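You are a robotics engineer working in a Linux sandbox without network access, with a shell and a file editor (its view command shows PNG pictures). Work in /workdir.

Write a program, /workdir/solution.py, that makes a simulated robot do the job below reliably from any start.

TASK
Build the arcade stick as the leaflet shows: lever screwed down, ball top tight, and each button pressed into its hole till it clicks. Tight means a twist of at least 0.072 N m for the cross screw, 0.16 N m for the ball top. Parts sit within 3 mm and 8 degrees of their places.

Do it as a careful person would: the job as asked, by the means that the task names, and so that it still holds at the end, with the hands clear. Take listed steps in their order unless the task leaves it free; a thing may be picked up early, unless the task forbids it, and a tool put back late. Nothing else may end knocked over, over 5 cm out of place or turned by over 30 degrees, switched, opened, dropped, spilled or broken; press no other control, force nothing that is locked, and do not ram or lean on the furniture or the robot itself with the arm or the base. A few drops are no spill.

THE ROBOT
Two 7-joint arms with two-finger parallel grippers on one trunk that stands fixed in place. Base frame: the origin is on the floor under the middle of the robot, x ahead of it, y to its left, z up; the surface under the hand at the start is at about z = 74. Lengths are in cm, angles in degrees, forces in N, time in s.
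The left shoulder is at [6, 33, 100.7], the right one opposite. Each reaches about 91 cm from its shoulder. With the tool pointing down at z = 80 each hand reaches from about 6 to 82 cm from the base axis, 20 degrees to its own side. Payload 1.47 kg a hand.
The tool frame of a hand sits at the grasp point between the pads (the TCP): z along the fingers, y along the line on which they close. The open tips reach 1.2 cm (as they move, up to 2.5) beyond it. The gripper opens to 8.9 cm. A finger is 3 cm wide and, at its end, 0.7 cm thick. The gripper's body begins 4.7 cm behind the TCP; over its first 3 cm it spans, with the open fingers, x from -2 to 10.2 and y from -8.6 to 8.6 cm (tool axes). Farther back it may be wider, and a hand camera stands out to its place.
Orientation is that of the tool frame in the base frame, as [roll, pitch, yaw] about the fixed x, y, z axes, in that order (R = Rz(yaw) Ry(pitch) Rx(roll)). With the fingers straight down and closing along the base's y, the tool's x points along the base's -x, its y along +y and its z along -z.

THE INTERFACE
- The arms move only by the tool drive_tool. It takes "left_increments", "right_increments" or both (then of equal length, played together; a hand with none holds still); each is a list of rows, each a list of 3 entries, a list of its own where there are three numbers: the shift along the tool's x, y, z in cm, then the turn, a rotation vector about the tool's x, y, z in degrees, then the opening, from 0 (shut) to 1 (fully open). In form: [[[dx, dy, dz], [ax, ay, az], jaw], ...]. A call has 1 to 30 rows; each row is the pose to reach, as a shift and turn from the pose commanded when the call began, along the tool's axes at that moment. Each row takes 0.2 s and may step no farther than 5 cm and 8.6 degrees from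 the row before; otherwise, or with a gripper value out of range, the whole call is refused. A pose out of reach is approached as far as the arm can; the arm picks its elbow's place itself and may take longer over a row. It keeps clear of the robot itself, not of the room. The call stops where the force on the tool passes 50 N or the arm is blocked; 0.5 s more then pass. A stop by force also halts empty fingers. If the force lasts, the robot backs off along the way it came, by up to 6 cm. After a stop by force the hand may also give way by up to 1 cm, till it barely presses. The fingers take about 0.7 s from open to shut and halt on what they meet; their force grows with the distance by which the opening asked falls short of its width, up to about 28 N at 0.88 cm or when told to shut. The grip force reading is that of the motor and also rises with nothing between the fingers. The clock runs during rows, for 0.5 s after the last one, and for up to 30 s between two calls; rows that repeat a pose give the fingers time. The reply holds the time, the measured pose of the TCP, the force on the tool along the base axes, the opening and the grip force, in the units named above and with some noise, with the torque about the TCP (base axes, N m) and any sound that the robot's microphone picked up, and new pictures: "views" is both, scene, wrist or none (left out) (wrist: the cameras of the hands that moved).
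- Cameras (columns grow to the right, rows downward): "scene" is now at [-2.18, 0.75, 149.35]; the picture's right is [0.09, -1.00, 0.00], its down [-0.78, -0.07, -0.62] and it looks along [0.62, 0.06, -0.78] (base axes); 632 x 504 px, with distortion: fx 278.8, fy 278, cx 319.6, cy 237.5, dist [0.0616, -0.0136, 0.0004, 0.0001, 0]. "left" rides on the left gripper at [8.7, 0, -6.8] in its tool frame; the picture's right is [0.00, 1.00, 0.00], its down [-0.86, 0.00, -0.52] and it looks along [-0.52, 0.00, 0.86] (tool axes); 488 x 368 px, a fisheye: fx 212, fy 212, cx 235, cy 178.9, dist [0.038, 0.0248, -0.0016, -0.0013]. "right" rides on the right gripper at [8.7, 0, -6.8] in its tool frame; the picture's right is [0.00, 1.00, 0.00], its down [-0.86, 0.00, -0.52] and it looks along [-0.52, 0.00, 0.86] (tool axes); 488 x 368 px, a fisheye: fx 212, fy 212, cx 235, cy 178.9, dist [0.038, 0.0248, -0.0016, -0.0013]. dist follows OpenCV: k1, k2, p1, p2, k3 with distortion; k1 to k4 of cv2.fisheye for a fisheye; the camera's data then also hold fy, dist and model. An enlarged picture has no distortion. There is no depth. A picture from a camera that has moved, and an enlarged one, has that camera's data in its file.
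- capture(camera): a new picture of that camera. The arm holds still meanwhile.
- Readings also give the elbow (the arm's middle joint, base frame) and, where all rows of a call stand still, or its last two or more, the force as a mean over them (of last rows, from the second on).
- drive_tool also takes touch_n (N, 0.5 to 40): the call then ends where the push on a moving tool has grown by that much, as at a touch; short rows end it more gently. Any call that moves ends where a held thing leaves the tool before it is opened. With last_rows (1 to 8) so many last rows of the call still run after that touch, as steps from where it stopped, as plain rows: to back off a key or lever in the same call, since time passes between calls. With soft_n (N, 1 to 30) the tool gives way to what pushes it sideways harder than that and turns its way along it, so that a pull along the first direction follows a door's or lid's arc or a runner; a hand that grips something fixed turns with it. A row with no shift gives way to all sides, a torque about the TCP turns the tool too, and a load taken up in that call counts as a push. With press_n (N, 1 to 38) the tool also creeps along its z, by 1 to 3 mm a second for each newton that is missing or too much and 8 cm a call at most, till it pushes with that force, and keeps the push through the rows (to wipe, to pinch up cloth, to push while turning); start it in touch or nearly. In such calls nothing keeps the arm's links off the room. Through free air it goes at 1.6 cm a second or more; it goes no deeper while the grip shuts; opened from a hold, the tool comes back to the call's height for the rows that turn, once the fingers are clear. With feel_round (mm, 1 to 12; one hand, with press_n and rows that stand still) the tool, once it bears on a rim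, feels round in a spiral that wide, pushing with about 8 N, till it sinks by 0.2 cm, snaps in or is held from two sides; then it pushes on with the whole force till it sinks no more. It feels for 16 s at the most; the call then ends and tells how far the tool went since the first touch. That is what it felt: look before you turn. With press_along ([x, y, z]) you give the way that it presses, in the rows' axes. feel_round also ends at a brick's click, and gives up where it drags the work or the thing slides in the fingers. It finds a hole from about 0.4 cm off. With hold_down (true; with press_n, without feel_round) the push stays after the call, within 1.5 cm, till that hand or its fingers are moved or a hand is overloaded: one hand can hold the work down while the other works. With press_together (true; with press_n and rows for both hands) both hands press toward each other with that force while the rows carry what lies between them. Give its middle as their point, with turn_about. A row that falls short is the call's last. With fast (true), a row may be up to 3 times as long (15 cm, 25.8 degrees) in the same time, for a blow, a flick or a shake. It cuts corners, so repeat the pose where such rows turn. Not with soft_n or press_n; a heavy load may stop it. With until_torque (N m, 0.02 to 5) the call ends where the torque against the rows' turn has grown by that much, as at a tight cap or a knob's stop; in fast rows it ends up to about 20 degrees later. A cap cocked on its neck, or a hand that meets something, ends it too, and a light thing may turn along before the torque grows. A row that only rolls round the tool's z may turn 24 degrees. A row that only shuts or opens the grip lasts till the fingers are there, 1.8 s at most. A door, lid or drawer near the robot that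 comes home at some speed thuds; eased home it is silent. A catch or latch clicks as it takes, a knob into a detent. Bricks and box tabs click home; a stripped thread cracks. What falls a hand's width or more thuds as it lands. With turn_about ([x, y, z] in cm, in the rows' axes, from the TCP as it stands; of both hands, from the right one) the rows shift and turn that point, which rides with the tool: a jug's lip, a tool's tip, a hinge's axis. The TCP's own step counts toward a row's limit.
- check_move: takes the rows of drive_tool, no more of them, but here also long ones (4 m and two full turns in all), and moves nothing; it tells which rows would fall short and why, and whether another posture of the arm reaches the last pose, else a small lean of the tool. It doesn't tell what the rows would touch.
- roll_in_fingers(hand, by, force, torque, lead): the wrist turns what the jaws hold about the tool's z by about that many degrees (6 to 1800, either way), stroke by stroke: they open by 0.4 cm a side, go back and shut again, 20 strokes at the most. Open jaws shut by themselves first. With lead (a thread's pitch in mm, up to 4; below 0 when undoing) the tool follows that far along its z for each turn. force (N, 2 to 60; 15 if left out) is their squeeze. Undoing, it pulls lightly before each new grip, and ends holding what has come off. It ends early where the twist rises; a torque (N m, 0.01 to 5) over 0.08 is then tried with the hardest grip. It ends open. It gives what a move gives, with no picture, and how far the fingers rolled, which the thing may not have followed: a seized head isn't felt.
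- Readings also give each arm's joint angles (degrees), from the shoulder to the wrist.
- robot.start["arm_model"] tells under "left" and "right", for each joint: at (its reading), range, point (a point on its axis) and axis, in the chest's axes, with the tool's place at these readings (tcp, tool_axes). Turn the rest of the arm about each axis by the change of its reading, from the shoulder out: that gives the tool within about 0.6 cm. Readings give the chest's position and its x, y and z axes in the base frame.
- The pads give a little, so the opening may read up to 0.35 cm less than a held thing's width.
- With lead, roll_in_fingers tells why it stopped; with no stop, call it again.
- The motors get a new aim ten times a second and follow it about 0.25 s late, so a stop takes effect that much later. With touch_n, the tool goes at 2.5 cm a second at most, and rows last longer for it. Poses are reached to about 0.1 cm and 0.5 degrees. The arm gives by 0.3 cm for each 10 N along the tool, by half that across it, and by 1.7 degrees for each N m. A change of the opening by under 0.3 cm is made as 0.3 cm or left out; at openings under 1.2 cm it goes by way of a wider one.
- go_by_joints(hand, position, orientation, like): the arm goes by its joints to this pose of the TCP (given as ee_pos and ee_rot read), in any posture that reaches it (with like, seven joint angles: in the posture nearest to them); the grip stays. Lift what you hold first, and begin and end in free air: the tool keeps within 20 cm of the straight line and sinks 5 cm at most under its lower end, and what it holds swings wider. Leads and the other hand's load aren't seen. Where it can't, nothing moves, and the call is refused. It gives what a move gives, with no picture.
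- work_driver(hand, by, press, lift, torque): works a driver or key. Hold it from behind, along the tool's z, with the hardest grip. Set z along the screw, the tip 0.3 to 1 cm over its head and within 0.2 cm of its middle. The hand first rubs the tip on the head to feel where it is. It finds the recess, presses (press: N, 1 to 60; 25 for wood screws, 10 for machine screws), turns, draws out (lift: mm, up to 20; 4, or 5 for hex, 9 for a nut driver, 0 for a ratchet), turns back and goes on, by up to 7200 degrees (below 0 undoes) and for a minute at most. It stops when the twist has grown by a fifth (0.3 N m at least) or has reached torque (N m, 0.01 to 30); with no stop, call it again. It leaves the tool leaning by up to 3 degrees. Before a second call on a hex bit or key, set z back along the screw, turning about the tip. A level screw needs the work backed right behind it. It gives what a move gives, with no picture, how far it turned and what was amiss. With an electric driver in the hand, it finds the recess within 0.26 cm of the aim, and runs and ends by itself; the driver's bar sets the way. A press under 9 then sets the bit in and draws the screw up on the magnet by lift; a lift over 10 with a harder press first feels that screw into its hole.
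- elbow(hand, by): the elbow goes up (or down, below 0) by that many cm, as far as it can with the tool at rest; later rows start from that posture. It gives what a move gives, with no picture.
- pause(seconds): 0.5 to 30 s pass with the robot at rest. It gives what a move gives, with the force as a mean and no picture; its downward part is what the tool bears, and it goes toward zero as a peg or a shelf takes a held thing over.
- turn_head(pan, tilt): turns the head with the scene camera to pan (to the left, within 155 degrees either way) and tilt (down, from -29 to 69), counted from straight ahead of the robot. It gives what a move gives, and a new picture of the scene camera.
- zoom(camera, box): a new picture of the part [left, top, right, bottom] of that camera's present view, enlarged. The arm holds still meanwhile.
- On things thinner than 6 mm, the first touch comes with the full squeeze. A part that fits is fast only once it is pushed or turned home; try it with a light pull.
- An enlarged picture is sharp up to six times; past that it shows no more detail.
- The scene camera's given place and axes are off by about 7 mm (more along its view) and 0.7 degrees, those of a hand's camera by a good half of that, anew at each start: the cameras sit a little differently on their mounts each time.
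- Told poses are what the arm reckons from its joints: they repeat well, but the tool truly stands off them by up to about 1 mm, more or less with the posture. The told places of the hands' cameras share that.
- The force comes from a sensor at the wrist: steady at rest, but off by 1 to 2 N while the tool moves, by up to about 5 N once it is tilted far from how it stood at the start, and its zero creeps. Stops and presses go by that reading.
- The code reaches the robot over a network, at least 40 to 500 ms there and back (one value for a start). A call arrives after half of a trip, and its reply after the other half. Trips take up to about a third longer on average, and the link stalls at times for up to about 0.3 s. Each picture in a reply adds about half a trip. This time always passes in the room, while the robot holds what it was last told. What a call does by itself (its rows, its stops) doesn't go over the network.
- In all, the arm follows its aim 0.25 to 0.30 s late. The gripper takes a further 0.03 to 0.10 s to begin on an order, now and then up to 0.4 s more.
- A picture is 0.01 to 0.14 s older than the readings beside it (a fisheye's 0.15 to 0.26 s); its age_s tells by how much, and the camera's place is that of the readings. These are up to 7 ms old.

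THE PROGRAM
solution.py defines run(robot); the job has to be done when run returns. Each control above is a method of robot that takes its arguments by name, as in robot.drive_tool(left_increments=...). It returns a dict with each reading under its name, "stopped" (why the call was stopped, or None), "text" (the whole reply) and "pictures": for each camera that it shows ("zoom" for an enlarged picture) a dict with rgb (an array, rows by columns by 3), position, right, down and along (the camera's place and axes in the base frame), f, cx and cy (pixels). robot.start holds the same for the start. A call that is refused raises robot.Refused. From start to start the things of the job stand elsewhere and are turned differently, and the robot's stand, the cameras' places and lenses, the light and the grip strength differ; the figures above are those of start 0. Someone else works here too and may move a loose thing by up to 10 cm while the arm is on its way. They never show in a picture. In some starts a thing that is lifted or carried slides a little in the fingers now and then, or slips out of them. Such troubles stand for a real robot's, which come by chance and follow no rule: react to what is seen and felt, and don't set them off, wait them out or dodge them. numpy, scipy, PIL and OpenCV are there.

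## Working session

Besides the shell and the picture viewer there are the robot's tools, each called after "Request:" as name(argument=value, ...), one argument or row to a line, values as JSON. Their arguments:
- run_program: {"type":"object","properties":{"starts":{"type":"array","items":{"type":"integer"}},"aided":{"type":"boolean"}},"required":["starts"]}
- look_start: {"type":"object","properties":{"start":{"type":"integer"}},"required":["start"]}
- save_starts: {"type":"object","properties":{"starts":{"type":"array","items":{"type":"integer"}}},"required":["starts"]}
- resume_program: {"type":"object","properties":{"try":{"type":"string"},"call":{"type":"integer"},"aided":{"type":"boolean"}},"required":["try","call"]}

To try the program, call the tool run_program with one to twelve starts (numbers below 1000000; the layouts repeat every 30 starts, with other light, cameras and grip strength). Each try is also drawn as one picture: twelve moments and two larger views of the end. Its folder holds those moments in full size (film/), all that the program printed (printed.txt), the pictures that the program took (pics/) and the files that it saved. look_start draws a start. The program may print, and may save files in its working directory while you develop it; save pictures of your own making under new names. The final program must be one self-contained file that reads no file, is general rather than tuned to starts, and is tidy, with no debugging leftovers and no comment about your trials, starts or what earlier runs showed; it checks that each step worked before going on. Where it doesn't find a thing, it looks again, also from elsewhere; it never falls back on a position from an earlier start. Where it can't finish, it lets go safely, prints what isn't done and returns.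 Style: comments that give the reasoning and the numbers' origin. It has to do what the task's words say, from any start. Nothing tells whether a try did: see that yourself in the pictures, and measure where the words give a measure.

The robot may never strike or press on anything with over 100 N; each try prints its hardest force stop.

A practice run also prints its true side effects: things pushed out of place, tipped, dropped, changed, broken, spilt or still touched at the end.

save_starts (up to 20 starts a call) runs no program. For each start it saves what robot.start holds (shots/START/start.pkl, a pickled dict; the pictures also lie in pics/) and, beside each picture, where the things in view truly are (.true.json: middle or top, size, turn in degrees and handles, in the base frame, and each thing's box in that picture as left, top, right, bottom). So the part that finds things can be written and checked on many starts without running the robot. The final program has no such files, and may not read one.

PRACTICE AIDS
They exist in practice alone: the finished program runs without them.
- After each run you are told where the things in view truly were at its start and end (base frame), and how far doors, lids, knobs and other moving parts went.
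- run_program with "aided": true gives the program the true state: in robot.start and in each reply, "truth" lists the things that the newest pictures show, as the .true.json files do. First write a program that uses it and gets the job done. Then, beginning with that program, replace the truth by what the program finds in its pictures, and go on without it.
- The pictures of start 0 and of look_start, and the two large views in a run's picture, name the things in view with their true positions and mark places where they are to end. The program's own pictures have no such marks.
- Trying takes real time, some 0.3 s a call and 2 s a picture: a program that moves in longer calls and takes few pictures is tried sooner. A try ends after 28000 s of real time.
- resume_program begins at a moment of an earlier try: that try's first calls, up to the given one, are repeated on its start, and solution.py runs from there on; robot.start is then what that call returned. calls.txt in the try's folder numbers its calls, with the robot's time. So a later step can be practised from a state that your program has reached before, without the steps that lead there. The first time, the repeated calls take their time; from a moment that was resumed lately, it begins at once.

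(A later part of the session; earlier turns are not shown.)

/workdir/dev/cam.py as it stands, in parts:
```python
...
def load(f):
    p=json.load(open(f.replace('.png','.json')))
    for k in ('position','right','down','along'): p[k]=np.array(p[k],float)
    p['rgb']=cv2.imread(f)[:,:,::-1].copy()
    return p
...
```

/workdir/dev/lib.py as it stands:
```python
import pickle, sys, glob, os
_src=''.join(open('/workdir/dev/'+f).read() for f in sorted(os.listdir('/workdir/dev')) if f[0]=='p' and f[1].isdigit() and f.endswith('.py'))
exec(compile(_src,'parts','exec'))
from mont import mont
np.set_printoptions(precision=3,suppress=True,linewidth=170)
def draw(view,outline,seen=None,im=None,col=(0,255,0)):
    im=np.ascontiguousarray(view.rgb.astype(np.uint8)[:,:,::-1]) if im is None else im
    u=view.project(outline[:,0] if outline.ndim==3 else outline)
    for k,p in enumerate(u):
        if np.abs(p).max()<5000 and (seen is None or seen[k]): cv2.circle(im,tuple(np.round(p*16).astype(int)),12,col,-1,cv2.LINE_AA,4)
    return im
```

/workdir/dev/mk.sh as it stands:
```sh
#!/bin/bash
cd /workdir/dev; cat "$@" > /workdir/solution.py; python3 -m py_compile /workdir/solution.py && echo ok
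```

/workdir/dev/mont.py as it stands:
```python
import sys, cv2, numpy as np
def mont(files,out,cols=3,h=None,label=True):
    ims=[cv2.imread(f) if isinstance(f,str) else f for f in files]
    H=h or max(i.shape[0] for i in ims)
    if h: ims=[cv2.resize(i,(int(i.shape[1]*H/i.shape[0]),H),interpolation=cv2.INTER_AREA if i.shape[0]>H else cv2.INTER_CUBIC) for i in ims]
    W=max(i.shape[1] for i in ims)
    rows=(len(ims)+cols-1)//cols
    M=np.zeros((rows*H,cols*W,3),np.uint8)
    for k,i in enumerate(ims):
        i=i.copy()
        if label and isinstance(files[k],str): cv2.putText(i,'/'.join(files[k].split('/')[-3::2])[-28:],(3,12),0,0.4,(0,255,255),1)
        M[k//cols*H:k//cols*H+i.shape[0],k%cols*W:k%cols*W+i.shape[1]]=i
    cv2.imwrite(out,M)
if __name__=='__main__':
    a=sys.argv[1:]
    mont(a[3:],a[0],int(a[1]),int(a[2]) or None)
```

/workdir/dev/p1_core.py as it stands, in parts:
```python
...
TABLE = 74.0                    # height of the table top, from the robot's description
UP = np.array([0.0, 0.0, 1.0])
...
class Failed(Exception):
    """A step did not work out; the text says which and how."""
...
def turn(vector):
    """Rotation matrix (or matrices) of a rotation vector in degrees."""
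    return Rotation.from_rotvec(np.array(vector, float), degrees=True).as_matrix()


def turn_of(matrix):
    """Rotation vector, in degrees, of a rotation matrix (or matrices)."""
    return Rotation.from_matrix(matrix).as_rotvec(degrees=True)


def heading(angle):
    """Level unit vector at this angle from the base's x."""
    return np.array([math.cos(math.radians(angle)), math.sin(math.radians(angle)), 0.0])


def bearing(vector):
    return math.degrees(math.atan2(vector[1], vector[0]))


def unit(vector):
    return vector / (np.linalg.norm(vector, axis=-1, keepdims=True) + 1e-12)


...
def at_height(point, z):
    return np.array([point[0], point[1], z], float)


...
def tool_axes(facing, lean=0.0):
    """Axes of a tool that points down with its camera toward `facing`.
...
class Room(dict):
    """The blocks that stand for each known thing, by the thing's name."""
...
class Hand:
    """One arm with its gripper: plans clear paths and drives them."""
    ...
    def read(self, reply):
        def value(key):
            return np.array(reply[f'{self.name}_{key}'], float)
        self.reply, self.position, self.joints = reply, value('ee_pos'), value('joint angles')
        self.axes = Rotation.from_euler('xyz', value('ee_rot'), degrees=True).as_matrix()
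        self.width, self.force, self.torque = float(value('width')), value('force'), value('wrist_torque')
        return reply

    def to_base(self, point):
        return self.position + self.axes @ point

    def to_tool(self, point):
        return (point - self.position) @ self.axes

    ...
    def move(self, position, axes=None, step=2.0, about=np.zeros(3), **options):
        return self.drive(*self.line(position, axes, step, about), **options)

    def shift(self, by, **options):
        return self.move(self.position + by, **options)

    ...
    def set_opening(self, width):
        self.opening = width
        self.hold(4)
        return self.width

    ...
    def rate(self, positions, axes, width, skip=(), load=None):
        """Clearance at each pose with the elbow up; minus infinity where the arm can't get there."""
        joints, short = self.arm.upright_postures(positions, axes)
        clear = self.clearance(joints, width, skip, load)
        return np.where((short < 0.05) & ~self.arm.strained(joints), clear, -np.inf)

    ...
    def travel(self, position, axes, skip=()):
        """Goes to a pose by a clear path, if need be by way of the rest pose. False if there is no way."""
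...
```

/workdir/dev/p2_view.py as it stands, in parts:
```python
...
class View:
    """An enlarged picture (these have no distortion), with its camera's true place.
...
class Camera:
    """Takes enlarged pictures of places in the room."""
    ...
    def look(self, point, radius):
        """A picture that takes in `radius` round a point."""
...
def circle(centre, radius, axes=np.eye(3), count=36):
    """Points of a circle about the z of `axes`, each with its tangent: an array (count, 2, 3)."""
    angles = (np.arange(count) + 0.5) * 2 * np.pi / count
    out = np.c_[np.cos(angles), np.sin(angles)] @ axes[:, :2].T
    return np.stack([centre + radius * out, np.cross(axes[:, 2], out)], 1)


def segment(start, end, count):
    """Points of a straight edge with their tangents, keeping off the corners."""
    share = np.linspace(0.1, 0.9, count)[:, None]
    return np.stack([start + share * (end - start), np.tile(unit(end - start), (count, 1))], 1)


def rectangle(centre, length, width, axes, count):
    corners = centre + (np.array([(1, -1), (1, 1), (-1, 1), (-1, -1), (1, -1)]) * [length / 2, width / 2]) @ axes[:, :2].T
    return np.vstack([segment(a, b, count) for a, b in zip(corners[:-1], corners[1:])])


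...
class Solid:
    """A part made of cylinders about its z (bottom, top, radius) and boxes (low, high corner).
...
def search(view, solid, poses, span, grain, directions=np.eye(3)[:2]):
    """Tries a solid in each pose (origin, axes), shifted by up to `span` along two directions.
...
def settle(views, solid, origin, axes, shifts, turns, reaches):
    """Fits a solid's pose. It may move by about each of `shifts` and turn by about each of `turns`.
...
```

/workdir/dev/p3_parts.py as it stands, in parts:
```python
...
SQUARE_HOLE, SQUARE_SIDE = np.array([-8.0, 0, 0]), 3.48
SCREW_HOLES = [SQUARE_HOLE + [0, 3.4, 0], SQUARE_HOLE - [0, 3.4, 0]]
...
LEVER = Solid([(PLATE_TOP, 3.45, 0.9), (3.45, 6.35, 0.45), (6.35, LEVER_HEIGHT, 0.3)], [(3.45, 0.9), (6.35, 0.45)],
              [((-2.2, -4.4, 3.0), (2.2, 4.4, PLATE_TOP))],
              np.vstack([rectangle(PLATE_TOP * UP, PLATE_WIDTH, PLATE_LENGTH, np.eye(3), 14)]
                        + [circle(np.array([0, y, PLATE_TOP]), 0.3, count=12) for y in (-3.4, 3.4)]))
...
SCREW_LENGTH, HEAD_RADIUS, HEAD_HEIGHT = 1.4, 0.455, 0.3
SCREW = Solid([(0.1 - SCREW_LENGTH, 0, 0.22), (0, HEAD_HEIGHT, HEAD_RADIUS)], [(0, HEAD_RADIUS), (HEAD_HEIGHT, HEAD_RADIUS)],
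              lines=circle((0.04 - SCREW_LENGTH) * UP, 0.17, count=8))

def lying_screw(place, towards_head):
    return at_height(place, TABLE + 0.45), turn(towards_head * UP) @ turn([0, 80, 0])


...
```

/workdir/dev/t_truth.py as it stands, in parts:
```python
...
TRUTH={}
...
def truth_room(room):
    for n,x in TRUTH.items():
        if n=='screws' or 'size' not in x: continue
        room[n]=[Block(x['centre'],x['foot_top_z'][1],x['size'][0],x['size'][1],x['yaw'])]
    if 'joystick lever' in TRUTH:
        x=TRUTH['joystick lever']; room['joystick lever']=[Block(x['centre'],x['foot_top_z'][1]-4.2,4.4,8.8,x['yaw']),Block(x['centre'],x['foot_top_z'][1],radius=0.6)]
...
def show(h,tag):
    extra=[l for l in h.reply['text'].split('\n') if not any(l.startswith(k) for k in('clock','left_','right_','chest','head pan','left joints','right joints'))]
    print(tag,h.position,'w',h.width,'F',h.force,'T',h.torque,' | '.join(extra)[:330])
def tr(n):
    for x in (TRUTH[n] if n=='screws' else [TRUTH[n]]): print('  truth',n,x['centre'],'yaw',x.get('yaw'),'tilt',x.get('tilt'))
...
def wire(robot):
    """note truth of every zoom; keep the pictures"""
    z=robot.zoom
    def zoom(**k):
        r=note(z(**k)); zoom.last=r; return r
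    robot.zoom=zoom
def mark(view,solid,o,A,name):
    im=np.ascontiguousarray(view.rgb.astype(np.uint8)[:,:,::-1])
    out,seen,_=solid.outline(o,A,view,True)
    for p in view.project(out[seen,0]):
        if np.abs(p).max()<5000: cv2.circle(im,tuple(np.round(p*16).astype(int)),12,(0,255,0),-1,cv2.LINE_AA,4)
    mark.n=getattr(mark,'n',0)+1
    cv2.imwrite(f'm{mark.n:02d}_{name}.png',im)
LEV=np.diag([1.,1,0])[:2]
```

View /tmp/a.png

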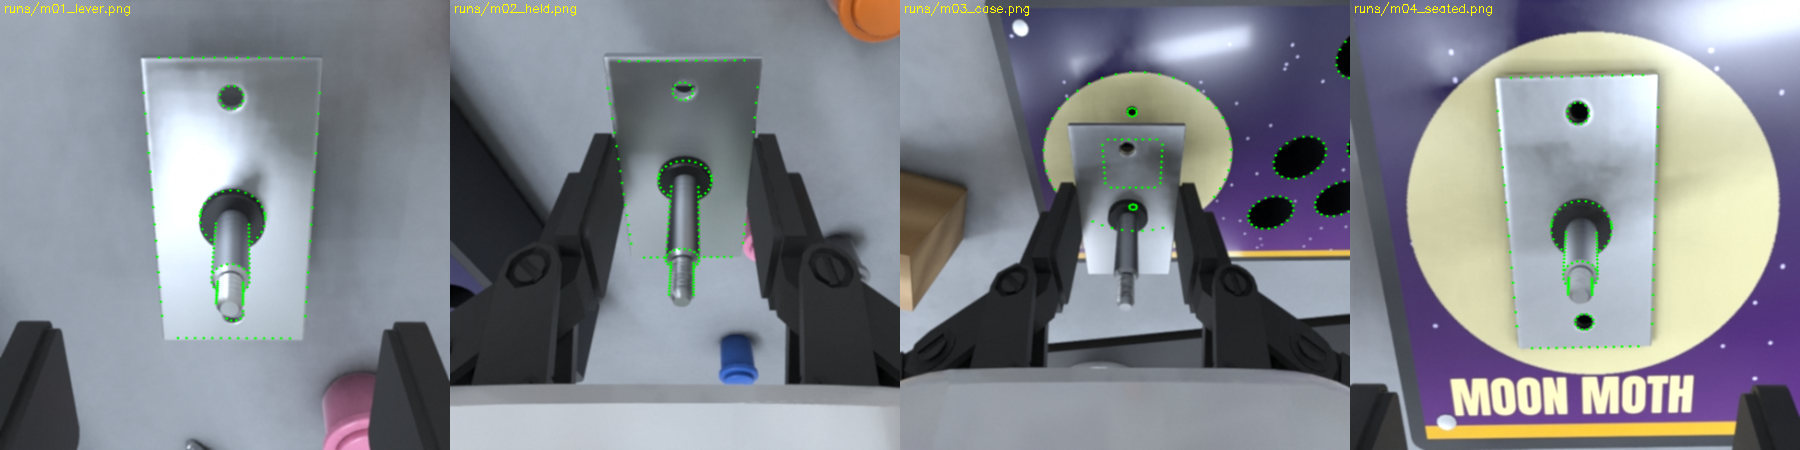

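```bash
cd /workdir/dev; cat >> t_truth.py <<'E'
def revive(robot,blob):
    st=pickle.loads(base64.b64decode(blob)); TRUTH.update(st['TRUTH'])
    now=robot.pause(seconds=0.5)
    robot.start={**now,**st['start'],'pictures':st['lens']}
    room=Room(); L=Hand(robot,'left',room); R=Hand(robot,'right',room); wire(robot); truth_room(room)
    for h in (L,R): h.opening=h.width
    cam=Camera(robot,'left',L); cam.mount=st['mount']; cam.error=st['err']
    return st,room,L,R,cam
E
cat > blob.sh <<'E'
#!/bin/bash
echo "BLOB='$(base64 -w0 $1)'" > /workdir/dev/t_blob.py
E
chmod +x blob.sh; ./blob.sh ../runs/012_start1/state.pkl
cat > t4.py <<'E'
def run(robot):
    st,room,L,R,cam=revive(robot,BLOB); C,CA=st['C'],st['CA']
    P=np.array([63.6,26.7,74.35]); L.set_opening(2.2)
    print(L.travel(P+7*UP-2*heading(-20),tool_axes(-20)))
    v=cam.look(P,1.6)
    r=search(v,SCREW,[lying_screw(P+.48*heading(a),a) for a in range(0,360,6)],0.25,0.03); print([(round(a,2),b,round(bearing(c[:,2]))) for a,b,c in r[:8:2]])
    O,A,q=settle([v],SCREW,*r[0][1:],LEV*.1,[5*UP],(.08,.05,.03)); mark(v,SCREW,O,A,'screw'); f=bearing(A[:,2]); print(O,f,q)
    HD=np.array([-1.12,0,2.53-0.42]); T=tool_axes(f); head=O+.15*A[:,2]
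    print(L.travel(head+4*UP-T@HD,T)); v=cam.look(P,1.6)
    O,A,q=settle([v],SCREW,O,A,LEV*.1,[5*UP],(.1,.05,.03)); mark(v,SCREW,O,A,'screw'); f=bearing(A[:,2]); print(O,f,q)
    T=tool_axes(f); head=O+.15*A[:,2]
    L.move(head+.6*UP-T@HD,T); L.move(head-.4*UP-T@HD,T,step=.15,touch_n=2.5); show(L,'table'); print('tip z',L.position[2]-2.54)
    L.set_opening(0); show(L,'grip'); o,OA=L.to_tool(O),L.axes.T@A; print(o,OA[:,2])
    L.shift(3*UP); v=cam.look(L.to_base(o),1.8); tr('screws'); mark(v,SCREW,L.to_base(o),L.axes@OA,'held')
    hd=o+.15*OA[:,2]
    n=CA@[-1,0,0]; W=C+14.5*n; fa=bearing(n); print('wall',W,fa)
    T=tool_axes(fa,-50); print(L.travel(W+2*n+3*UP-T@hd,T,skip=['arcade stick case']))
    L.move(W+1.6*n+.7*UP-T@hd,T); show(L,'before'); v=cam.look(L.to_base(o),1.8); tr('screws'); mark(v,SCREW,L.to_base(o),L.axes@OA,'pre')
    for d in (1.0,.7,.45,.25):
        L.move(W+d*n+.7*UP-T@hd,T,step=.3); show(L,f'd{d} {(L.to_base(hd)-W)@n:.2f}')
    v=cam.look(L.to_base(o),1.8); tr('screws'); mark(v,SCREW,L.to_base(o),L.axes@OA,'wall')
    for lean in (-35,-20,0):
        T=tool_axes(fa,lean); L.move(W+.25*n+.7*UP-T@hd,T,about=hd); show(L,f'lean{lean} {(L.to_base(hd)-W)@n:.2f}')
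    v=cam.look(L.to_base(o),1.8); tr('screws'); mark(v,SCREW,L.to_base(hd)-.15*UP,np.eye(3),'piv')
    L.shift(1.5*n); L.shift(3*UP); v=cam.look(L.to_base(o),1.8); tr('screws'); mark(v,SCREW,L.to_base(hd)-.15*UP,np.eye(3),'free'); print(L.to_base(hd)-.5*UP,hd)
    st['hd']=hd; pickle.dump(st,open('state.pkl','wb'))
E
./mk.sh p1_core.py p2_view.py p3_parts.py t_truth.py t_blob.py t4.py
```

```text
ok
```

Request:
resume_program(
  try="012_start1",
  call=48,
  aided=true,
)

```text
start 1: the program ran to its end; ended at 132 s after 35 calls; force stops 5, the hardest at 74 N; side effects: stick tools power was pushed out of place; stick screw1 is still touched; picture: runs/013_start1/film.png
truly, at the start (base frame, cm): arcade stick case middle [48.1, 11.7, 76.6], turned -100.0 degrees; joystick lever middle [69.7, 12.2, 77.7], turned 155.0 degrees; dust washer middle [77.9, 33.6, 76.9], turned -77.0 degrees; ball top middle [75.6, 46.8, 75.7], turned -118.0 degrees; pink push button middle [70.0, 0.9, 75.6], turned 74.0 degrees; white push button middle [79.2, -12.1, 75.6], turned -159.0 degrees; green push button middle [58.8, -30.3, 75.6], turned 168.0 degrees; blue push button middle [61.9, -14.4, 75.6], turned 21.0 degrees; red push button middle [49.6, -23.2, 75.6], turned 162.0 degrees; grey push button middle [73.4, -4.5, 75.6], turned 170.0 degrees; orange push button middle [78.6, 13.1, 75.6], turned -114.0 degrees; yellow push button middle [69.3, -19.6, 75.6], turned 121.0 degrees; electric cross screwdriver middle [46.0, 41.4, 89.9], turned -122.0 degrees; way bar (green end pushed in: it drives in; red: o middle [45.6, 41.7, 84.8], slid to 0.5 (shut -0.5, open 0.5); electric cross screwdriver shaft middle [46.1, 41.4, 79.5], turned to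 -0.0 degrees (shut 0.0, open 360.0); tool block middle [46.1, 41.4, 77.5], turned -122.0 degrees
truly, at the end (base frame, cm): arcade stick case middle [48.1, 11.7, 76.6], turned -100.0 degrees; joystick lever middle [49.5, 19.7, 79.9], turned 80.0 degrees; dust washer middle [77.9, 33.6, 76.9], turned -77.0 degrees; cross screw middle [62.9, 0.7, 74.3], turned 170.0 degrees; cross screw middle [51.0, 27.3, 82.7], turned -43.0 degrees; ball top middle [75.6, 46.8, 75.7], turned -118.0 degrees; pink push button middle [70.0, 0.9, 75.6], turned 74.0 degrees; white push button middle [79.2, -12.1, 75.6], turned -159.0 degrees; green push button middle [58.8, -30.3, 75.6], turned 168.0 degrees; blue push button middle [61.9, -14.4, 75.6], turned 21.0 degrees; red push button middle [49.6, -23.2, 75.6], turned 162.0 degrees; grey push button middle [73.4, -4.5, 75.6], turned 170.0 degrees; orange push button middle [78.6, 13.1, 75.6], turned -114.0 degrees; yellow push button middle [69.3, -19.6, 75.6], turned 121.0 degrees; way bar (green end pushed in: it drives in; red: o middle [45.5, 41.1, 84.8], slid to 0.5 (shut -0.5, open 0.5); electric cross screwdriver shaft middle [45.9, 41.5, 79.5], turned to -7457.2 degrees (shut 0.0, open 360.0)
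truly, parts that move: way bar (green end pushed in: it drives in; red: o slides from -5 (shut) to 5 (open) mm: 5 at the start, 5 to 5 on the way, 5 at the end; electric cross screwdriver shaft turns from 0 (shut) to 360 (open) degrees: -0 at the start, -7457.2 to -0 on the way, -7457.2 at the end

[63.25 26.66 74.45] -175.78218166740768 0.7857142857142857
table [61.99 26.59 76.53] w 2.24 F [ 0.2 -0.2  0.2] T [ 0.04  0.04 -0.01] stopped in row 6 (left hand): the force on the tool changed by as much as was asked; the commanded pose now lies on the row's line, as far along as the tool got
tip z 73.99
grip [61.99 26.58 76.53] w 0.88 F [ 0.2 -0.3 -0.1] T [ 0.04  0.05 -0.01] 
[-1.27 -0.02  2.08] [ 0.99  0.   -0.17]
  truth screws [63.7, 26.7, 77.3] yaw 61.0 tilt 79
wall [50.78 26.16 79.2 ] 79.63659542205285
False
before [43.6  36.84 93.76] w 0.88 F [ 0.2 -0.4  1.3] T [ 0.13  0.03 -0.01] stops so far: 1, the hardest at 74 N | stopped in row 14 (left hand): the force on the tool passed its limit at 74 N (the readings are from after the stop); the commanded pose is now the measured one
  truth screws [63.7, 26.7, 77.3] yaw 61.0 tilt 79
d1.0 7.06 [45.85 36.12 93.94] w 0.88 F [-0.9 -3.4  6.2] T [0.48 0.13 0.11] stops so far: 2, the hardest at 74 N | stopped in row 12 (left hand): the force on the tool passed its limit at 58 N (the readings are from after the stop); the commanded pose is now the measured one
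d0.7 6.69 [47.49 35.45 93.91] w 0.88 F [-0.2 -0.7  4.5] T [0.34 0.12 0.04] stops so far: 3, the hardest at 74 N | stopped in row 12 (left hand): the force on the tool passed its limit at 56 N (the readings are from after the stop); the commanded pose is now the measured one
d0.45 6.33 [48.98 34.82 93.78] w 0.88 F [ 0.2 -1.   4.8] T [0.36 0.16 0.01] stops so far: 4, the hardest at 74 N | stopped in row 12 (left hand): the force on the tool passed its limit at 55 N (the readings are from after the stop); the commanded pose is now the measured one
d0.25 5.96 [50.28 34.24 93.33] w 0.88 F [ 0.2 -0.8  0.4] T [ 0.13  0.04 -0.03] stops so far: 5, the hardest at 74 N | stopped in row 12 (left hand): the force on the tool passed its limit at 56 N (the readings are from after the stop); the commanded pose is now the measured one
  truth screws [49.7, 31.8, 92.3] yaw 30.0 tilt 105
lean-35 0.22 [51.18 28.44 81.04] w 0.88 F [-0.1 -0.6  0.7] T [ 0.14  0.01 -0.02] stops so far: 5, the hardest at 74 N
lean-20 0.36 [51.14 28.26 81.42] w 0.88 F [ 0.  -0.5  0.2] T [ 0.1   0.03 -0.01] stops so far: 5, the hardest at 74 N
lean0 0.25 [51.03 27.51 81.96] w 0.88 F [-0.1  0.  -0.3] T [ 0.02  0.02 -0.01] stops so far: 5, the hardest at 74 N
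  truth screws [50.7, 25.8, 79.7] yaw -43.0 tilt 79
  truth screws [51.0, 27.3, 82.7] yaw -43.0 tilt 79
[51.08 27.82 82.39] [-1.13 -0.02  2.05]
```

```bash
cd /workdir; head -5 runs/013_start1/printed.txt | cut -c1-300; python3 dev/mont.py /tmp/a.png 4 450 runs/013_start1/m0[1-3]*.png runs/013_start1/m07*.png; cat runs/013_start1/calls.txt | tail -36 | head -16
```

```text
True
[(0.42, array([63.15, 26.62, 74.45]), -174), (0.33, array([63.15, 26.73, 74.45]), 180), (0.29, array([64.32, 26.67, 74.45]), 0), (0.28, array([63.23, 26.37, 74.45]), -162)]
[63.16 26.62 74.45] -175.28998690745868 0.6818181818181818
True
[63.25 26.66 74.45] -175.78218166740768 0.7857142857142857
48 74.5 s zoom
49 75.7 s pause
50 77.6 s drive_tool
51 79.7 s drive_tool
52 80.8 s pause
53 80.9 s zoom
54 86.6 s drive_tool
55 87.8 s pause
56 87.9 s zoom
57 89.1 s drive_tool
58 91.0 s drive_tool
59 92.6 s drive_tool
60 93.7 s drive_tool
61 94.8 s pause
62 95.0 s zoom
63 101.9 s drive_tool
```

View /tmp/a.png

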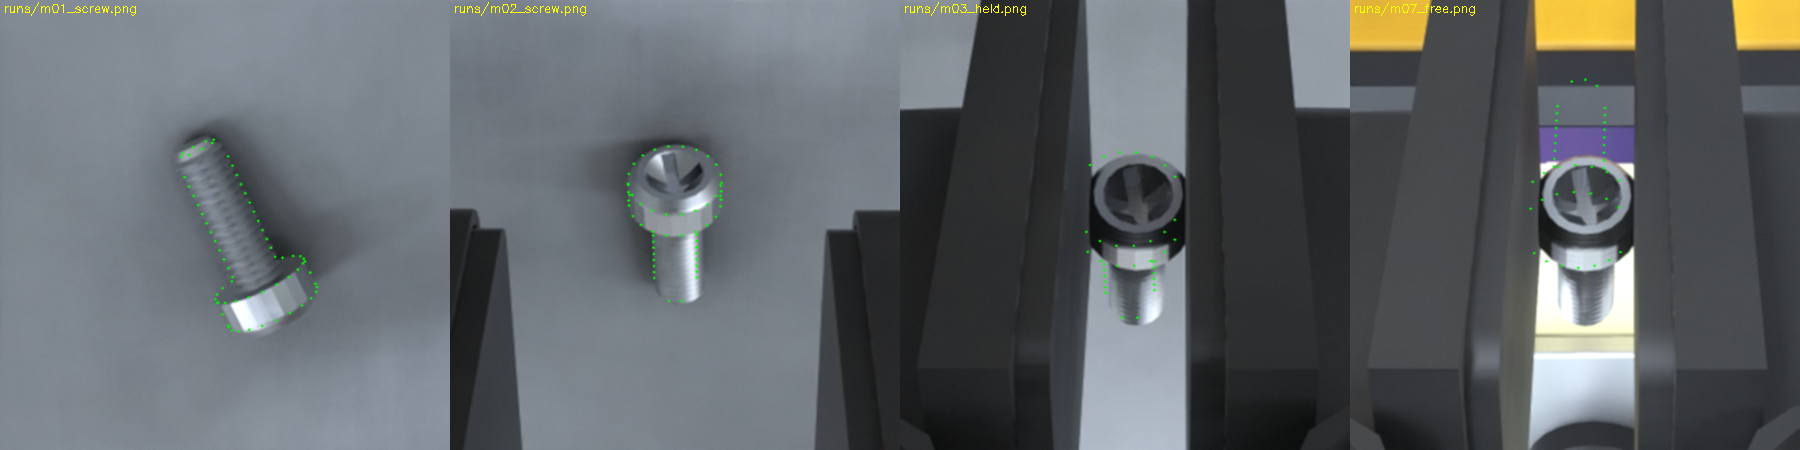

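```bash
cd /workdir/dev; cat >> t_truth.py <<'E'
def must(ok):
    if not ok: raise Failed('no way')
E
cat > t4.py <<'E'
def run(robot):
    st,room,L,R,cam=revive(robot,BLOB); C,CA=st['C'],st['CA']; L.opening=0
    o=np.array([-1.27,-0.02,2.08]); hd=o+.15*np.array([.99,0,-.17])
    c=[]
    for k,(a,half,other) in enumerate(((0,14.5,9),(90,9,14.5),(180,14.5,9),(270,9,14.5))):
        n=CA@heading(a)
        for s in np.arange(-other+3,other-2.9,3):
            W=C+half*n+s*np.cross(UP,n); Ts=np.array([tool_axes(bearing(n),l) for l in (-50,-25,0)])
            c.append((L.rate(np.array([W+n+2*UP-T@hd for T in Ts]),Ts,.9,skip=['arcade stick case']).min(),W,n))
    c.sort(key=lambda x:-x[0]); print([(round(a,1),b) for a,b,_ in c[:5]])
    _,W,n=c[0]; fa=bearing(n); print('wall',W,fa)
    T=tool_axes(fa,-50); must(L.travel(W+2*n+3*UP-T@hd,T))
    L.move(W+1.6*n+.7*UP-T@hd,T); show(L,'before'); v=cam.look(L.to_base(o),1.8); tr('screws')
    for d in (1.0,.7,.45,.25):
        L.move(W+d*n+.7*UP-T@hd,T,step=.3); show(L,f'd{d} {(L.to_base(hd)-W)@n:.2f}')
    v=cam.look(L.to_base(o),1.8); tr('screws'); mark(v,SCREW,L.to_base(hd)-.15*UP,np.eye(3),'wall')
    for lean in (-35,-20,0):
        T=tool_axes(fa,lean); L.move(W+.25*n+.7*UP-T@hd,T,about=hd); show(L,f'lean{lean} {(L.to_base(hd)-W)@n:.2f}')
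        v=cam.look(L.to_base(o),1.8); tr('screws'); mark(v,SCREW,L.to_base(hd)-.15*UP,np.eye(3),'piv')
    L.shift(1.5*n); L.shift(3*UP); v=cam.look(L.to_base(o),1.8); tr('screws'); mark(v,SCREW,L.to_base(hd)-.15*UP,np.eye(3),'free'); print(L.to_base(hd)-.6*UP,hd)
    st['hd']=hd; pickle.dump(st,open('state.pkl','wb'))
E
./mk.sh p1_core.py p2_view.py p3_parts.py t_truth.py t_blob.py t4.py
```

```text
ok
```

Request:
resume_program(
  try="013_start1",
  call=62,
  aided=true,
)

```text
start 1: the program ran to its end; ended at 120 s after 24 calls; force stops 0; side effects: stick screw1 is still touched; picture: runs/014_start1/film.png
truly, at the start (base frame, cm): arcade stick case middle [48.1, 11.7, 76.6], turned -100.0 degrees; joystick lever middle [69.7, 12.2, 77.7], turned 155.0 degrees; dust washer middle [77.9, 33.6, 76.9], turned -77.0 degrees; ball top middle [75.6, 46.8, 75.7], turned -118.0 degrees; pink push button middle [70.0, 0.9, 75.6], turned 74.0 degrees; white push button middle [79.2, -12.1, 75.6], turned -159.0 degrees; green push button middle [58.8, -30.3, 75.6], turned 168.0 degrees; blue push button middle [61.9, -14.4, 75.6], turned 21.0 degrees; red push button middle [49.6, -23.2, 75.6], turned 162.0 degrees; grey push button middle [73.4, -4.5, 75.6], turned 170.0 degrees; orange push button middle [78.6, 13.1, 75.6], turned -114.0 degrees; yellow push button middle [69.3, -19.6, 75.6], turned 121.0 degrees; electric cross screwdriver middle [46.0, 41.4, 89.9], turned -122.0 degrees; way bar (green end pushed in: it drives in; red: o middle [45.6, 41.7, 84.8], slid to 0.5 (shut -0.5, open 0.5); electric cross screwdriver shaft middle [46.1, 41.4, 79.5], turned to -0.0 degrees (shut 0.0, open 360.0); tool block middle [46.1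, 41.4, 77.5], turned -122.0 degrees
truly, at the end (base frame, cm): arcade stick case middle [48.1, 11.7, 76.6], turned -100.0 degrees; joystick lever middle [49.5, 19.7, 79.9], turned 80.0 degrees; dust washer middle [77.9, 33.6, 76.9], turned -77.0 degrees; cross screw middle [62.9, 0.7, 74.3], turned 170.0 degrees; cross screw middle [37.5, 10.3, 82.8], turned 46.0 degrees; ball top middle [75.6, 46.8, 75.7], turned -118.0 degrees; pink push button middle [70.0, 0.9, 75.6], turned 74.0 degrees; white push button middle [79.2, -12.1, 75.6], turned -159.0 degrees; green push button middle [58.8, -30.3, 75.6], turned 168.0 degrees; blue push button middle [61.9, -14.4, 75.6], turned 21.0 degrees; red push button middle [49.6, -23.2, 75.6], turned 162.0 degrees; grey push button middle [73.4, -4.5, 75.6], turned 170.0 degrees; orange push button middle [78.6, 13.1, 75.6], turned -114.0 degrees; yellow push button middle [69.3, -19.6, 75.6], turned 121.0 degrees; way bar (green end pushed in: it drives in; red: o middle [45.6, 41.7, 84.8], slid to 0.5 (shut -0.5, open 0.5); electric cross screwdriver shaft middle [46.1, 41.4, 79.5], turned to -0.0 degrees (shut 0.0, open 360.0)
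truly, parts that move: way bar (green end pushed in: it drives in; red: o slides from -5 (shut) to 5 (open) mm: 5 at the start, 5 to 5 on the way, 5 at the end; electric cross screwdriver shaft turns from 0 (shut) to 360 (open) degrees: -0 at the start, -0 to -0 on the way, -0 at the end
[(np.float64(2.8), array([38.69, 10.07, 79.2 ])), (np.float64(2.8), array([38.15,  7.12, 79.2 ])), (np.float64(2.8), array([37.61,  4.17, 79.2 ])), (np.float64(2.8), array([39.66, -1.29, 79.2 ])), (np.float64(2.8), array([42.61, -1.83, 79.2 ]))]
wall [38.69 10.07 79.2 ] 169.63659542205284
before [34.89 10.81 80.34] w 0.88 F [ 0.5  0.5 -0.4] T [-0.05  0.05 -0.07] 
  truth screws [62.9, 0.7, 74.3] yaw 170.0 tilt 80
  truth screws [37.6, 10.3, 80.2] yaw 145.0 tilt 130
d1.0 1.00 [35.46 10.74 80.36] w 0.88 F [ 0.5  0.4 -0.3] T [-0.04  0.05 -0.07] 
d0.7 0.73 [35.71 10.6  80.37] w 0.88 F [ 0.5  0.6 -0.3] T [-0.06  0.04 -0.08] 
d0.45 0.39 [36.05 10.57 80.36] w 0.88 F [ 0.5  0.5 -0.4] T [-0.05  0.03 -0.07] 
d0.25 0.32 [36.13 10.6  80.35] w 0.88 F [ 0.5  0.6 -0.5] T [-0.06  0.03 -0.08] 
  truth screws [62.9, 0.7, 74.3] yaw 170.0 tilt 80
  truth screws [38.8, 10.1, 80.2] yaw 145.0 tilt 130
lean-35 0.24 [36.39 10.5  80.92] w 0.88 F [ 0.4  0.5 -0.4] T [-0.05  0.05 -0.04] 
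  truth screws [62.9, 0.7, 74.3] yaw 170.0 tilt 80
  truth screws [39.0, 10.0, 80.1] yaw 135.0 tilt 115
lean-20 0.26 [36.71 10.46 81.39] w 0.88 F [ 0.1  0.2 -0.2] T [-0.02  0.05 -0.02] 
  truth screws [62.9, 0.7, 74.3] yaw 170.0 tilt 80
  truth screws [39.1, 10.0, 79.9] yaw 109.0 tilt 100
lean0 0.23 [37.36 10.3  81.96] w 0.88 F [ 0.2 -0.3 -0.1] T [ 0.05  0.05 -0.01] 
  truth screws [62.9, 0.7, 74.3] yaw 170.0 tilt 80
  truth screws [39.0, 10.1, 79.8] yaw 46.0 tilt 80
  truth screws [62.9, 0.7, 74.3] yaw 170.0 tilt 80
  truth screws [37.5, 10.3, 82.8] yaw 46.0 tilt 80
[36.99 10.37 82.3 ] [-1.12 -0.02  2.05]
```

```bash
cd /workdir/dev; sed -i 's/(-50,-25,0)/(50,25,0)/; s/tool_axes(fa,-50)/tool_axes(fa,50)/; s/in (-35,-20,0)/in (35,20,0)/; s/,\.9,skip=\[.arcade stick case.\])/,.9)/' t4.py; sed -i "s/def tr(n):/def tr(n):\n    if n=='screws': return print('  truth',[(x['centre'],x['tilt']) for x in TRUTH[n]])/" t_truth.py; ./mk.sh p1_core.py p2_view.py p3_parts.py t_truth.py t_blob.py t4.py
```

```text
ok
```

Request:
resume_program(
  try="013_start1",
  call=62,
  aided=true,
)

```text
start 1: the program ran to its end; ended at 126 s after 25 calls; force stops 0; side effects: stick screw1 is still touched; picture: runs/015_start1/film.png
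truly, at the start (base frame, cm): arcade stick case middle [48.1, 11.7, 76.6], turned -100.0 degrees; joystick lever middle [69.7, 12.2, 77.7], turned 155.0 degrees; dust washer middle [77.9, 33.6, 76.9], turned -77.0 degrees; ball top middle [75.6, 46.8, 75.7], turned -118.0 degrees; pink push button middle [70.0, 0.9, 75.6], turned 74.0 degrees; white push button middle [79.2, -12.1, 75.6], turned -159.0 degrees; green push button middle [58.8, -30.3, 75.6], turned 168.0 degrees; blue push button middle [61.9, -14.4, 75.6], turned 21.0 degrees; red push button middle [49.6, -23.2, 75.6], turned 162.0 degrees; grey push button middle [73.4, -4.5, 75.6], turned 170.0 degrees; orange push button middle [78.6, 13.1, 75.6], turned -114.0 degrees; yellow push button middle [69.3, -19.6, 75.6], turned 121.0 degrees; electric cross screwdriver middle [46.0, 41.4, 89.9], turned -122.0 degrees; way bar (green end pushed in: it drives in; red: o middle [45.6, 41.7, 84.8], slid to 0.5 (shut -0.5, open 0.5); electric cross screwdriver shaft middle [46.1, 41.4, 79.5], turned to -0.0 degrees (shut 0.0, open 360.0); tool block middle [46.1, 41.4, 77.5], turned -122.0 degrees
truly, at the end (base frame, cm): arcade stick case middle [48.1, 11.7, 76.6], turned -100.0 degrees; joystick lever middle [49.5, 19.7, 79.9], turned 80.0 degrees; dust washer middle [77.9, 33.6, 76.9], turned -77.0 degrees; cross screw middle [62.9, 0.7, 74.3], turned 170.0 degrees; cross screw middle [54.0, 27.2, 82.2], turned -83.0 degrees; ball top middle [75.6, 46.8, 75.7], turned -118.0 degrees; pink push button middle [70.0, 0.9, 75.6], turned 74.0 degrees; white push button middle [79.2, -12.1, 75.6], turned -159.0 degrees; green push button middle [58.8, -30.3, 75.6], turned 168.0 degrees; blue push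 button middle [61.9, -14.4, 75.6], turned 21.0 degrees; red push button middle [49.6, -23.2, 75.6], turned 162.0 degrees; grey push button middle [73.4, -4.5, 75.6], turned 170.0 degrees; orange push button middle [78.6, 13.1, 75.6], turned -114.0 degrees; yellow push button middle [69.3, -19.6, 75.6], turned 121.0 degrees; way bar (green end pushed in: it drives in; red: o middle [45.6, 41.7, 84.8], slid to 0.5 (shut -0.5, open 0.5); electric cross screwdriver shaft middle [46.1, 41.4, 79.5], turned to -0.0 degrees (shut 0.0, open 360.0)
truly, parts that move: way bar (green end pushed in: it drives in; red: o slides from -5 (shut) to 5 (open) mm: 5 at the start, 5 to 5 on the way, 5 at the end; electric cross screwdriver shaft turns from 0 (shut) to 360 (open) degrees: -0 at the start, -0 to -0 on the way, -0 at the end
[(np.float64(1.9), array([53.73, 25.62, 79.2 ])), (np.float64(1.8), array([56.68, 25.08, 79.2 ])), (np.float64(1.8), array([50.78, 26.16, 79.2 ])), (np.float64(1.8), array([57.65, 13.72, 79.2 ])), (np.float64(1.8), array([57.11, 10.77, 79.2 ]))]
wall [53.73 25.62 79.2 ] 79.63659542205284
before [53.94 26.36 82.17] w 0.88 F [0.5 0.3 0.1] T [-0.02  0.07  0.04] 
  truth [([62.9, 0.7, 74.3], 80), ([54.0, 27.0, 79.5], 30)]
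d1.0 0.93 [53.77 25.7  82.09] w 0.88 F [ 0.5  0.3 -0.1] T [-0.02  0.07  0.04] 
d0.7 0.79 [53.75 25.55 82.04] w 0.88 F [ 0.6  0.3 -0.2] T [-0.01  0.08  0.05] 
d0.45 0.65 [53.67 25.4  82.06] w 0.88 F [1.7 3.  0. ] T [0.08 0.05 0.06] 
d0.25 0.46 [53.67 25.23 82.12] w 0.88 F [1.1 5.7 1.5] T [0.18 0.07 0.06] 
  truth [([62.9, 0.7, 74.3], 80), ([53.7, 25.9, 79.4], 19)]
lean35 -0.05 [53.76 25.31 82.22] w 0.88 F [0.6 4.1 0.3] T [0.14 0.07 0.04] 
  truth [([62.9, 0.7, 74.3], 80), ([53.8, 25.7, 79.2], 1)]
lean20 0.11 [53.8  26.08 82.19] w 0.88 F [ 0.4  0.  -0.1] T [0.02 0.07 0.01] 
  truth [([62.9, 0.7, 74.3], 80), ([53.7, 25.8, 79.2], 5)]
lean0 0.31 [53.99 27.05 81.95] w 0.88 F [0.2 3.4 0. ] T [ 0.2   0.07 -0.01] 
  truth [([62.9, 0.7, 74.3], 80), ([53.8, 25.9, 79.3], 15)]
  truth [([62.9, 0.7, 74.3], 80), ([54.0, 27.2, 82.2], 15)]
[54.02 27.28 82.3 ] [-1.12 -0.02  2.05]
```

```bash
cd /workdir; python3 dev/mont.py /tmp/a.png 5 380 runs/015_start1/m0*.png; tail -3 runs/015_start1/calls.txt
```

```text
85 124.5 s drive_tool
86 125.6 s pause
87 125.7 s zoom
```

View /tmp/a.png

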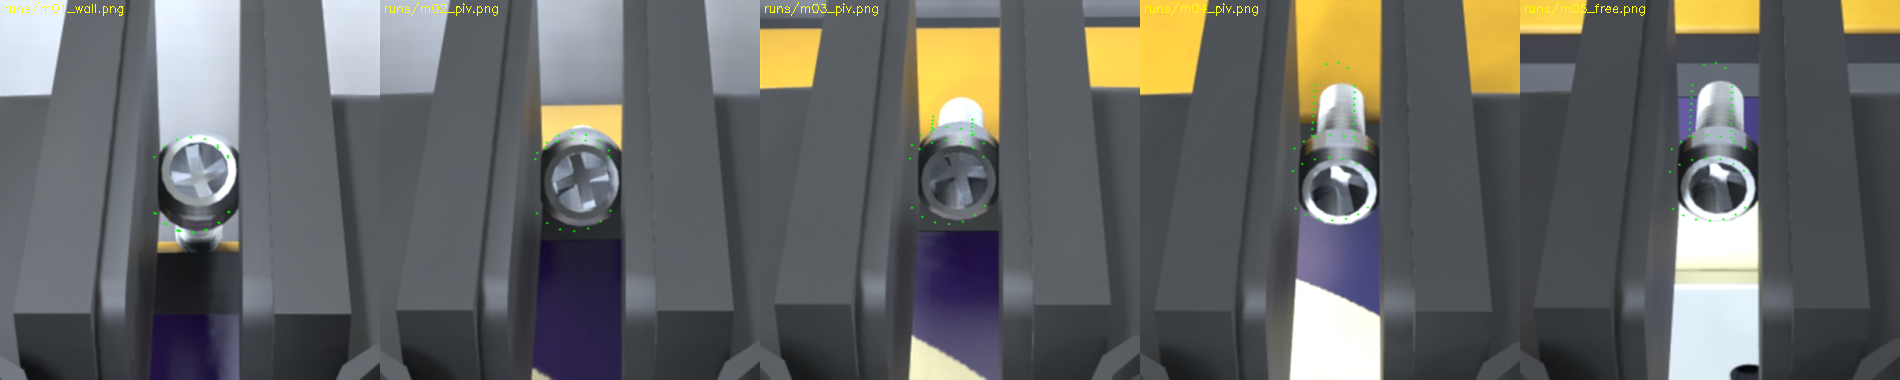

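```bash
cd /workdir/dev; python3 - <<'E'
s=open('p3_parts.py').read()
a=s.index("SCREW = Solid("); b=s.index("def lying_screw")
s=s[:a]+'''SCREW = Solid([(-1.3, 0, 0.23), (0, HEAD_HEIGHT, HEAD_RADIUS)],
              [(-1.3, 0.235), (0, HEAD_RADIUS), (HEAD_HEIGHT, HEAD_RADIUS), (0.42, 0.35)])


'''+s[b:]
open('p3_parts.py','w').write(s)
s=open('t_truth.py').read()
s=s.replace("    mark.n=getattr","    pickle.dump((view.__dict__,o,A,dict(TRUTH)),open(f'v{getattr(mark,\"n\",0)+1:02d}_{name}.pkl','wb'))\n    mark.n=getattr")
open('t_truth.py','w').write(s)
E
cat >> lib.py <<'E'
def loadview(f):
    d,*rest=pickle.load(open(f,'rb')); v=View.__new__(View); v.__dict__.update(d); return (v,*rest)
E
cat > t4.py <<'E'
def held_screw(L,cam,hd):
    v=cam.look(L.to_base(hd+[0,0,.5]),1.5); head=L.to_base(hd)
    poses=[(head-.15*A[:,2],A) for A in L.axes@turn([[0,180-a,0] for a in range(-20,44,3)])]
    r=search(v,SCREW,poses,.15,.025,L.axes.T[:2]); print([(round(s,2),round(math.degrees(math.atan2(*(A[:,2]@L.axes*[1,1,-1])[[0,2]])))) for s,_,A in r[:4]])
    O,A=r[0][1:]; ray=unit(head-v.eye)
    O,A,q=settle([v],SCREW,O,A,[.1*L.axes[:,1],.1*np.cross(ray,L.axes[:,1]),.03*ray],[4*L.axes[:,1],1*L.axes[:,0]],(.06,.04,.03)); mark(v,SCREW,O,A,'held')
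    print('held',L.to_tool(O+.15*A[:,2]),A[:,2]@L.axes,'tilt',math.degrees(math.acos(A[2,2])),q,O-.48*A[:,2]); tr('screws')
    return L.to_tool(O),L.axes.T@A
def run(robot):
    st,room,L,R,cam=revive(robot,BLOB); C,CA=st['C'],st['CA']; L.opening=0
    hd=np.array([-1.12,0.03,2.05])
    o,OA=held_screw(L,cam,hd); phi=math.degrees(math.atan2(OA[0,2],-OA[2,2])); tip=o-1.4*OA[:,2]
    H=C+CA@SCREW_HOLES[0]+.25*UP; T=tool_axes(-10,phi)
    must(L.travel(H+3*UP-T@tip,T))
    v=cam.look(H,5.5); P,A,q=settle([v],LEVER,C+CA@SQUARE_HOLE-3*UP,CA,np.diag([.1,.1,.05]),[UP],(.15,.1,.06)); mark(v,LEVER,P,A,'lever'); print(P-C-CA@SQUARE_HOLE,turn_of(A@CA.T),q)
    L.move(H+.5*UP-T@tip,T); v=cam.look(H,1.5)
    ring=Solid(lines=circle(np.zeros(3),.3,count=24),rising=1)
    H2,_,q=settle([v],ring,H,np.eye(3),LEV*.1,[],(.12,.08,.04)); mark(v,ring,H2,np.eye(3),'hole'); print('hole',H2-H,q)
    o,OA=held_screw(L,cam,hd); tip=o-1.4*OA[:,2]
    L.move(H2+.2*UP-T@tip,T); print('tip',L.to_base(tip)-H2)
    L.move(H2-1.0*UP-T@tip,T,step=.1,touch_n=4); show(L,'down'); print('tip',L.to_base(tip)-H2)
    held_screw(L,cam,hd)
    L.set_opening(1.8); L.shift(4*UP); v=cam.look(H,2); tr('screws'); mark(v,SCREW,H,np.eye(3),'stand')
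E
./mk.sh p1_core.py p2_view.py p3_parts.py t_truth.py t_blob.py t4.py
```

```text
ok
```

Request:
resume_program(
  try="015_start1",
  call=87,
  aided=true,
)

```text
start 1: the program ran to its end; ended at 146 s after 19 calls; force stops 0; side effects: none; picture: runs/016_start1/film.png
truly, at the start (base frame, cm): arcade stick case middle [48.1, 11.7, 76.6], turned -100.0 degrees; joystick lever middle [69.7, 12.2, 77.7], turned 155.0 degrees; dust washer middle [77.9, 33.6, 76.9], turned -77.0 degrees; ball top middle [75.6, 46.8, 75.7], turned -118.0 degrees; pink push button middle [70.0, 0.9, 75.6], turned 74.0 degrees; white push button middle [79.2, -12.1, 75.6], turned -159.0 degrees; green push button middle [58.8, -30.3, 75.6], turned 168.0 degrees; blue push button middle [61.9, -14.4, 75.6], turned 21.0 degrees; red push button middle [49.6, -23.2, 75.6], turned 162.0 degrees; grey push button middle [73.4, -4.5, 75.6], turned 170.0 degrees; orange push button middle [78.6, 13.1, 75.6], turned -114.0 degrees; yellow push button middle [69.3, -19.6, 75.6], turned 121.0 degrees; electric cross screwdriver middle [46.0, 41.4, 89.9], turned -122.0 degrees; way bar (green end pushed in: it drives in; red: o middle [45.6, 41.7, 84.8], slid to 0.5 (shut -0.5, open 0.5); electric cross screwdriver shaft middle [46.1, 41.4, 79.5], turned to -0.0 degrees (shut 0.0, open 360.0); tool block middle [46.1, 41.4, 77.5], turned -122.0 degrees
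truly, at the end (base frame, cm): arcade stick case middle [48.1, 11.7, 76.6], turned -100.0 degrees; joystick lever middle [49.5, 19.7, 79.9], turned 80.0 degrees; cross screw middle [62.9, 0.7, 74.3], turned 170.0 degrees; cross screw middle [52.9, 19.1, 79.5], turned -175.0 degrees; ball top middle [75.6, 46.8, 75.7], turned -118.0 degrees; pink push button middle [70.0, 0.9, 75.6], turned 74.0 degrees; white push button middle [79.2, -12.1, 75.6], turned -159.0 degrees; green push button middle [58.8, -30.3, 75.6], turned 168.0 degrees; blue push button middle [61.9, -14.4, 75.6], turned 21.0 degrees; red push button middle [49.6, -23.2, 75.6], turned 162.0 degrees; grey push button middle [73.4, -4.5, 75.6], turned 170.0 degrees; orange push button middle [78.6, 13.1, 75.6], turned -114.0 degrees; yellow push button middle [69.3, -19.6, 75.6], turned 121.0 degrees; electric cross screwdriver middle [46.0, 41.4, 89.9], turned -122.0 degrees; way bar (green end pushed in: it drives in; red: o middle [45.6, 41.7, 84.8], slid to 0.5 (shut -0.5, open 0.5); electric cross screwdriver shaft middle [46.1, 41.4, 79.5], turned to -0.0 degrees (shut 0.0, open 360.0)
truly, parts that move: way bar (green end pushed in: it drives in; red: o slides from -5 (shut) to 5 (open) mm: 5 at the start, 5 to 5 on the way, 5 at the end; electric cross screwdriver shaft turns from 0 (shut) to 360 (open) degrees: -0 at the start, -0 to -0 on the way, -0 at the end
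[(0.45, 13), (0.44, 16), (0.41, 7), (0.4, 10)]
held [-1.02  0.09  2.05] [ 0.25  0.01 -0.97] tilt 15.060896131215193 0.46875 [54.11 27.23 82.33]
  truth [([62.9, 0.7, 74.3], 80), ([54.0, 27.2, 82.2], 15)]
[-0.1  -0.02 -3.  ] [0.   0.   0.82] 0.8732394366197183
hole [-0.08 -0.02  0.  ] 0.6666666666666666
[(0.39, 16), (0.39, 7), (0.38, 4), (0.36, 19)]
held [-1.03  0.03  2.03] [ 0.25  0.   -0.97] tilt 0.4234641840509163 0.582089552238806 [52.97 19.2  80.87]
  truth [([62.9, 0.7, 74.3], 80), ([53.0, 19.3, 80.8], 0)]
tip [-0.01  0.05  0.17]
down [53.39 19.11 83.05] w 0.88 F [0.3 0.  0.1] T [0.02 0.09 0.  ] stopped in row 8 (left hand): the force on the tool changed by as much as was asked; the commanded pose now lies on the row's line, as far along as the tool got
tip [ 0.04  0.03 -0.17]
[(0.41, 19), (0.4, 16), (0.38, 13), (0.37, 10)]
held [-1.04  0.04  2.05] [ 0.3  -0.   -0.95] tilt 2.8973035941511216 0.6461538461538462 [52.87 19.17 80.17]
  truth [([62.9, 0.7, 74.3], 80), ([52.9, 19.2, 80.1], 0)]
  truth [([62.9, 0.7, 74.3], 80), ([52.9, 19.1, 79.5], 0)]
```

```bash
cd /workdir/dev; tail -1 ../runs/016_start1/calls.txt; cat >> p3_parts.py <<'E'


# The driver's frame lies at its tip, which stands 0.6 above the table in the block.
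DRIVER_TIP, DRIVER_LENGTH, DRIVER_SIDE = TABLE + 0.6, 22.0, 4.2
DRIVER_TOP = Solid(lines=np.vstack(
    [rectangle(21.65 * UP, 4.12, 4.12, np.eye(3), 10)]
    + [segment(turn(a * UP) @ [0.12, y, 22.05], turn(a * UP) @ [0.6, y, 22.05], 4)       # its white cross
       for a in (0, 90, 180, 270) for y in (-0.12, 0.12)]))
E
cat > t5.py <<'E'
def run(robot):
    st,room,L,R,cam=revive(robot,BLOB); C,CA=st['C'],st['CA']
    d=TRUTH['electric cross screwdriver']; P=at_height(d['centre'],DRIVER_TIP); A=turn(d['yaw']*UP)
    L.set_opening(6.2)
    for f in (20,110):
        T=tool_axes(f,-30); 
        if L.travel(P+20*UP+9*heading(f),T): v=cam.look(P+12*UP,12); mark(v,DRIVER_TOP,P,A,'side')
    f=bearing(A[:,1]); T=tool_axes(f); must(L.travel(P+(22+2+2.1)*UP,T))
    v=cam.look(P+22*UP,3); P,A,q=settle([v],DRIVER_TOP,P,A,np.diag([.3,.3,.05]),[3*UP],(.4,.3,.15,.08)); mark(v,DRIVER_TOP,P,A,'top'); print(P,bearing(A[:,0]),q)
    T=tool_axes(bearing(A[:,1])); L.move(P+26*UP,T); L.move(P+19.6*UP,T,touch_n=6); show(L,'down'); L.set_opening(0); show(L,'grip')
    tip=L.to_tool(P); print(tip)
    L.shift(8.5*UP,step=1,touch_n=15); show(L,'up'); v=cam.look(L.to_base(tip),2); mark(v,SCREW,L.to_base(tip),np.eye(3),'tip'); tr('electric cross screwdriver shaft'); print(TRUTH['electric cross screwdriver shaft'],L.to_base(tip))
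    v=cam.look(L.to_base(tip)+8*UP,9); mark(v,DRIVER_TOP,L.to_base(tip),A,'held')
    room.pop('electric cross screwdriver'); L.load=np.array([[*(tip-[0,0,z]),r] for z,r in ((.3,.4),(2,.6),(4,.8),(6,1),(10,3),(14,3))])
    H=C+CA@SCREW_HOLES[0]+[-.08,-.02,0]; must(L.travel(H+4*UP-T@tip,T)); L.move(H+2*UP-T@tip,T)
    v=cam.look(H+1.5*UP,2); mark(v,SCREW,H+.75*UP,np.eye(3),'over'); print(TRUTH['electric cross screwdriver shaft'],L.to_base(tip)); tr('screws')
    st['tip']=tip; pickle.dump(st,open('state.pkl','wb'))
E
./mk.sh p1_core.py p2_view.py p3_parts.py t_truth.py t_blob.py t5.py
```

```text
106 146.1 s zoom
ok
```

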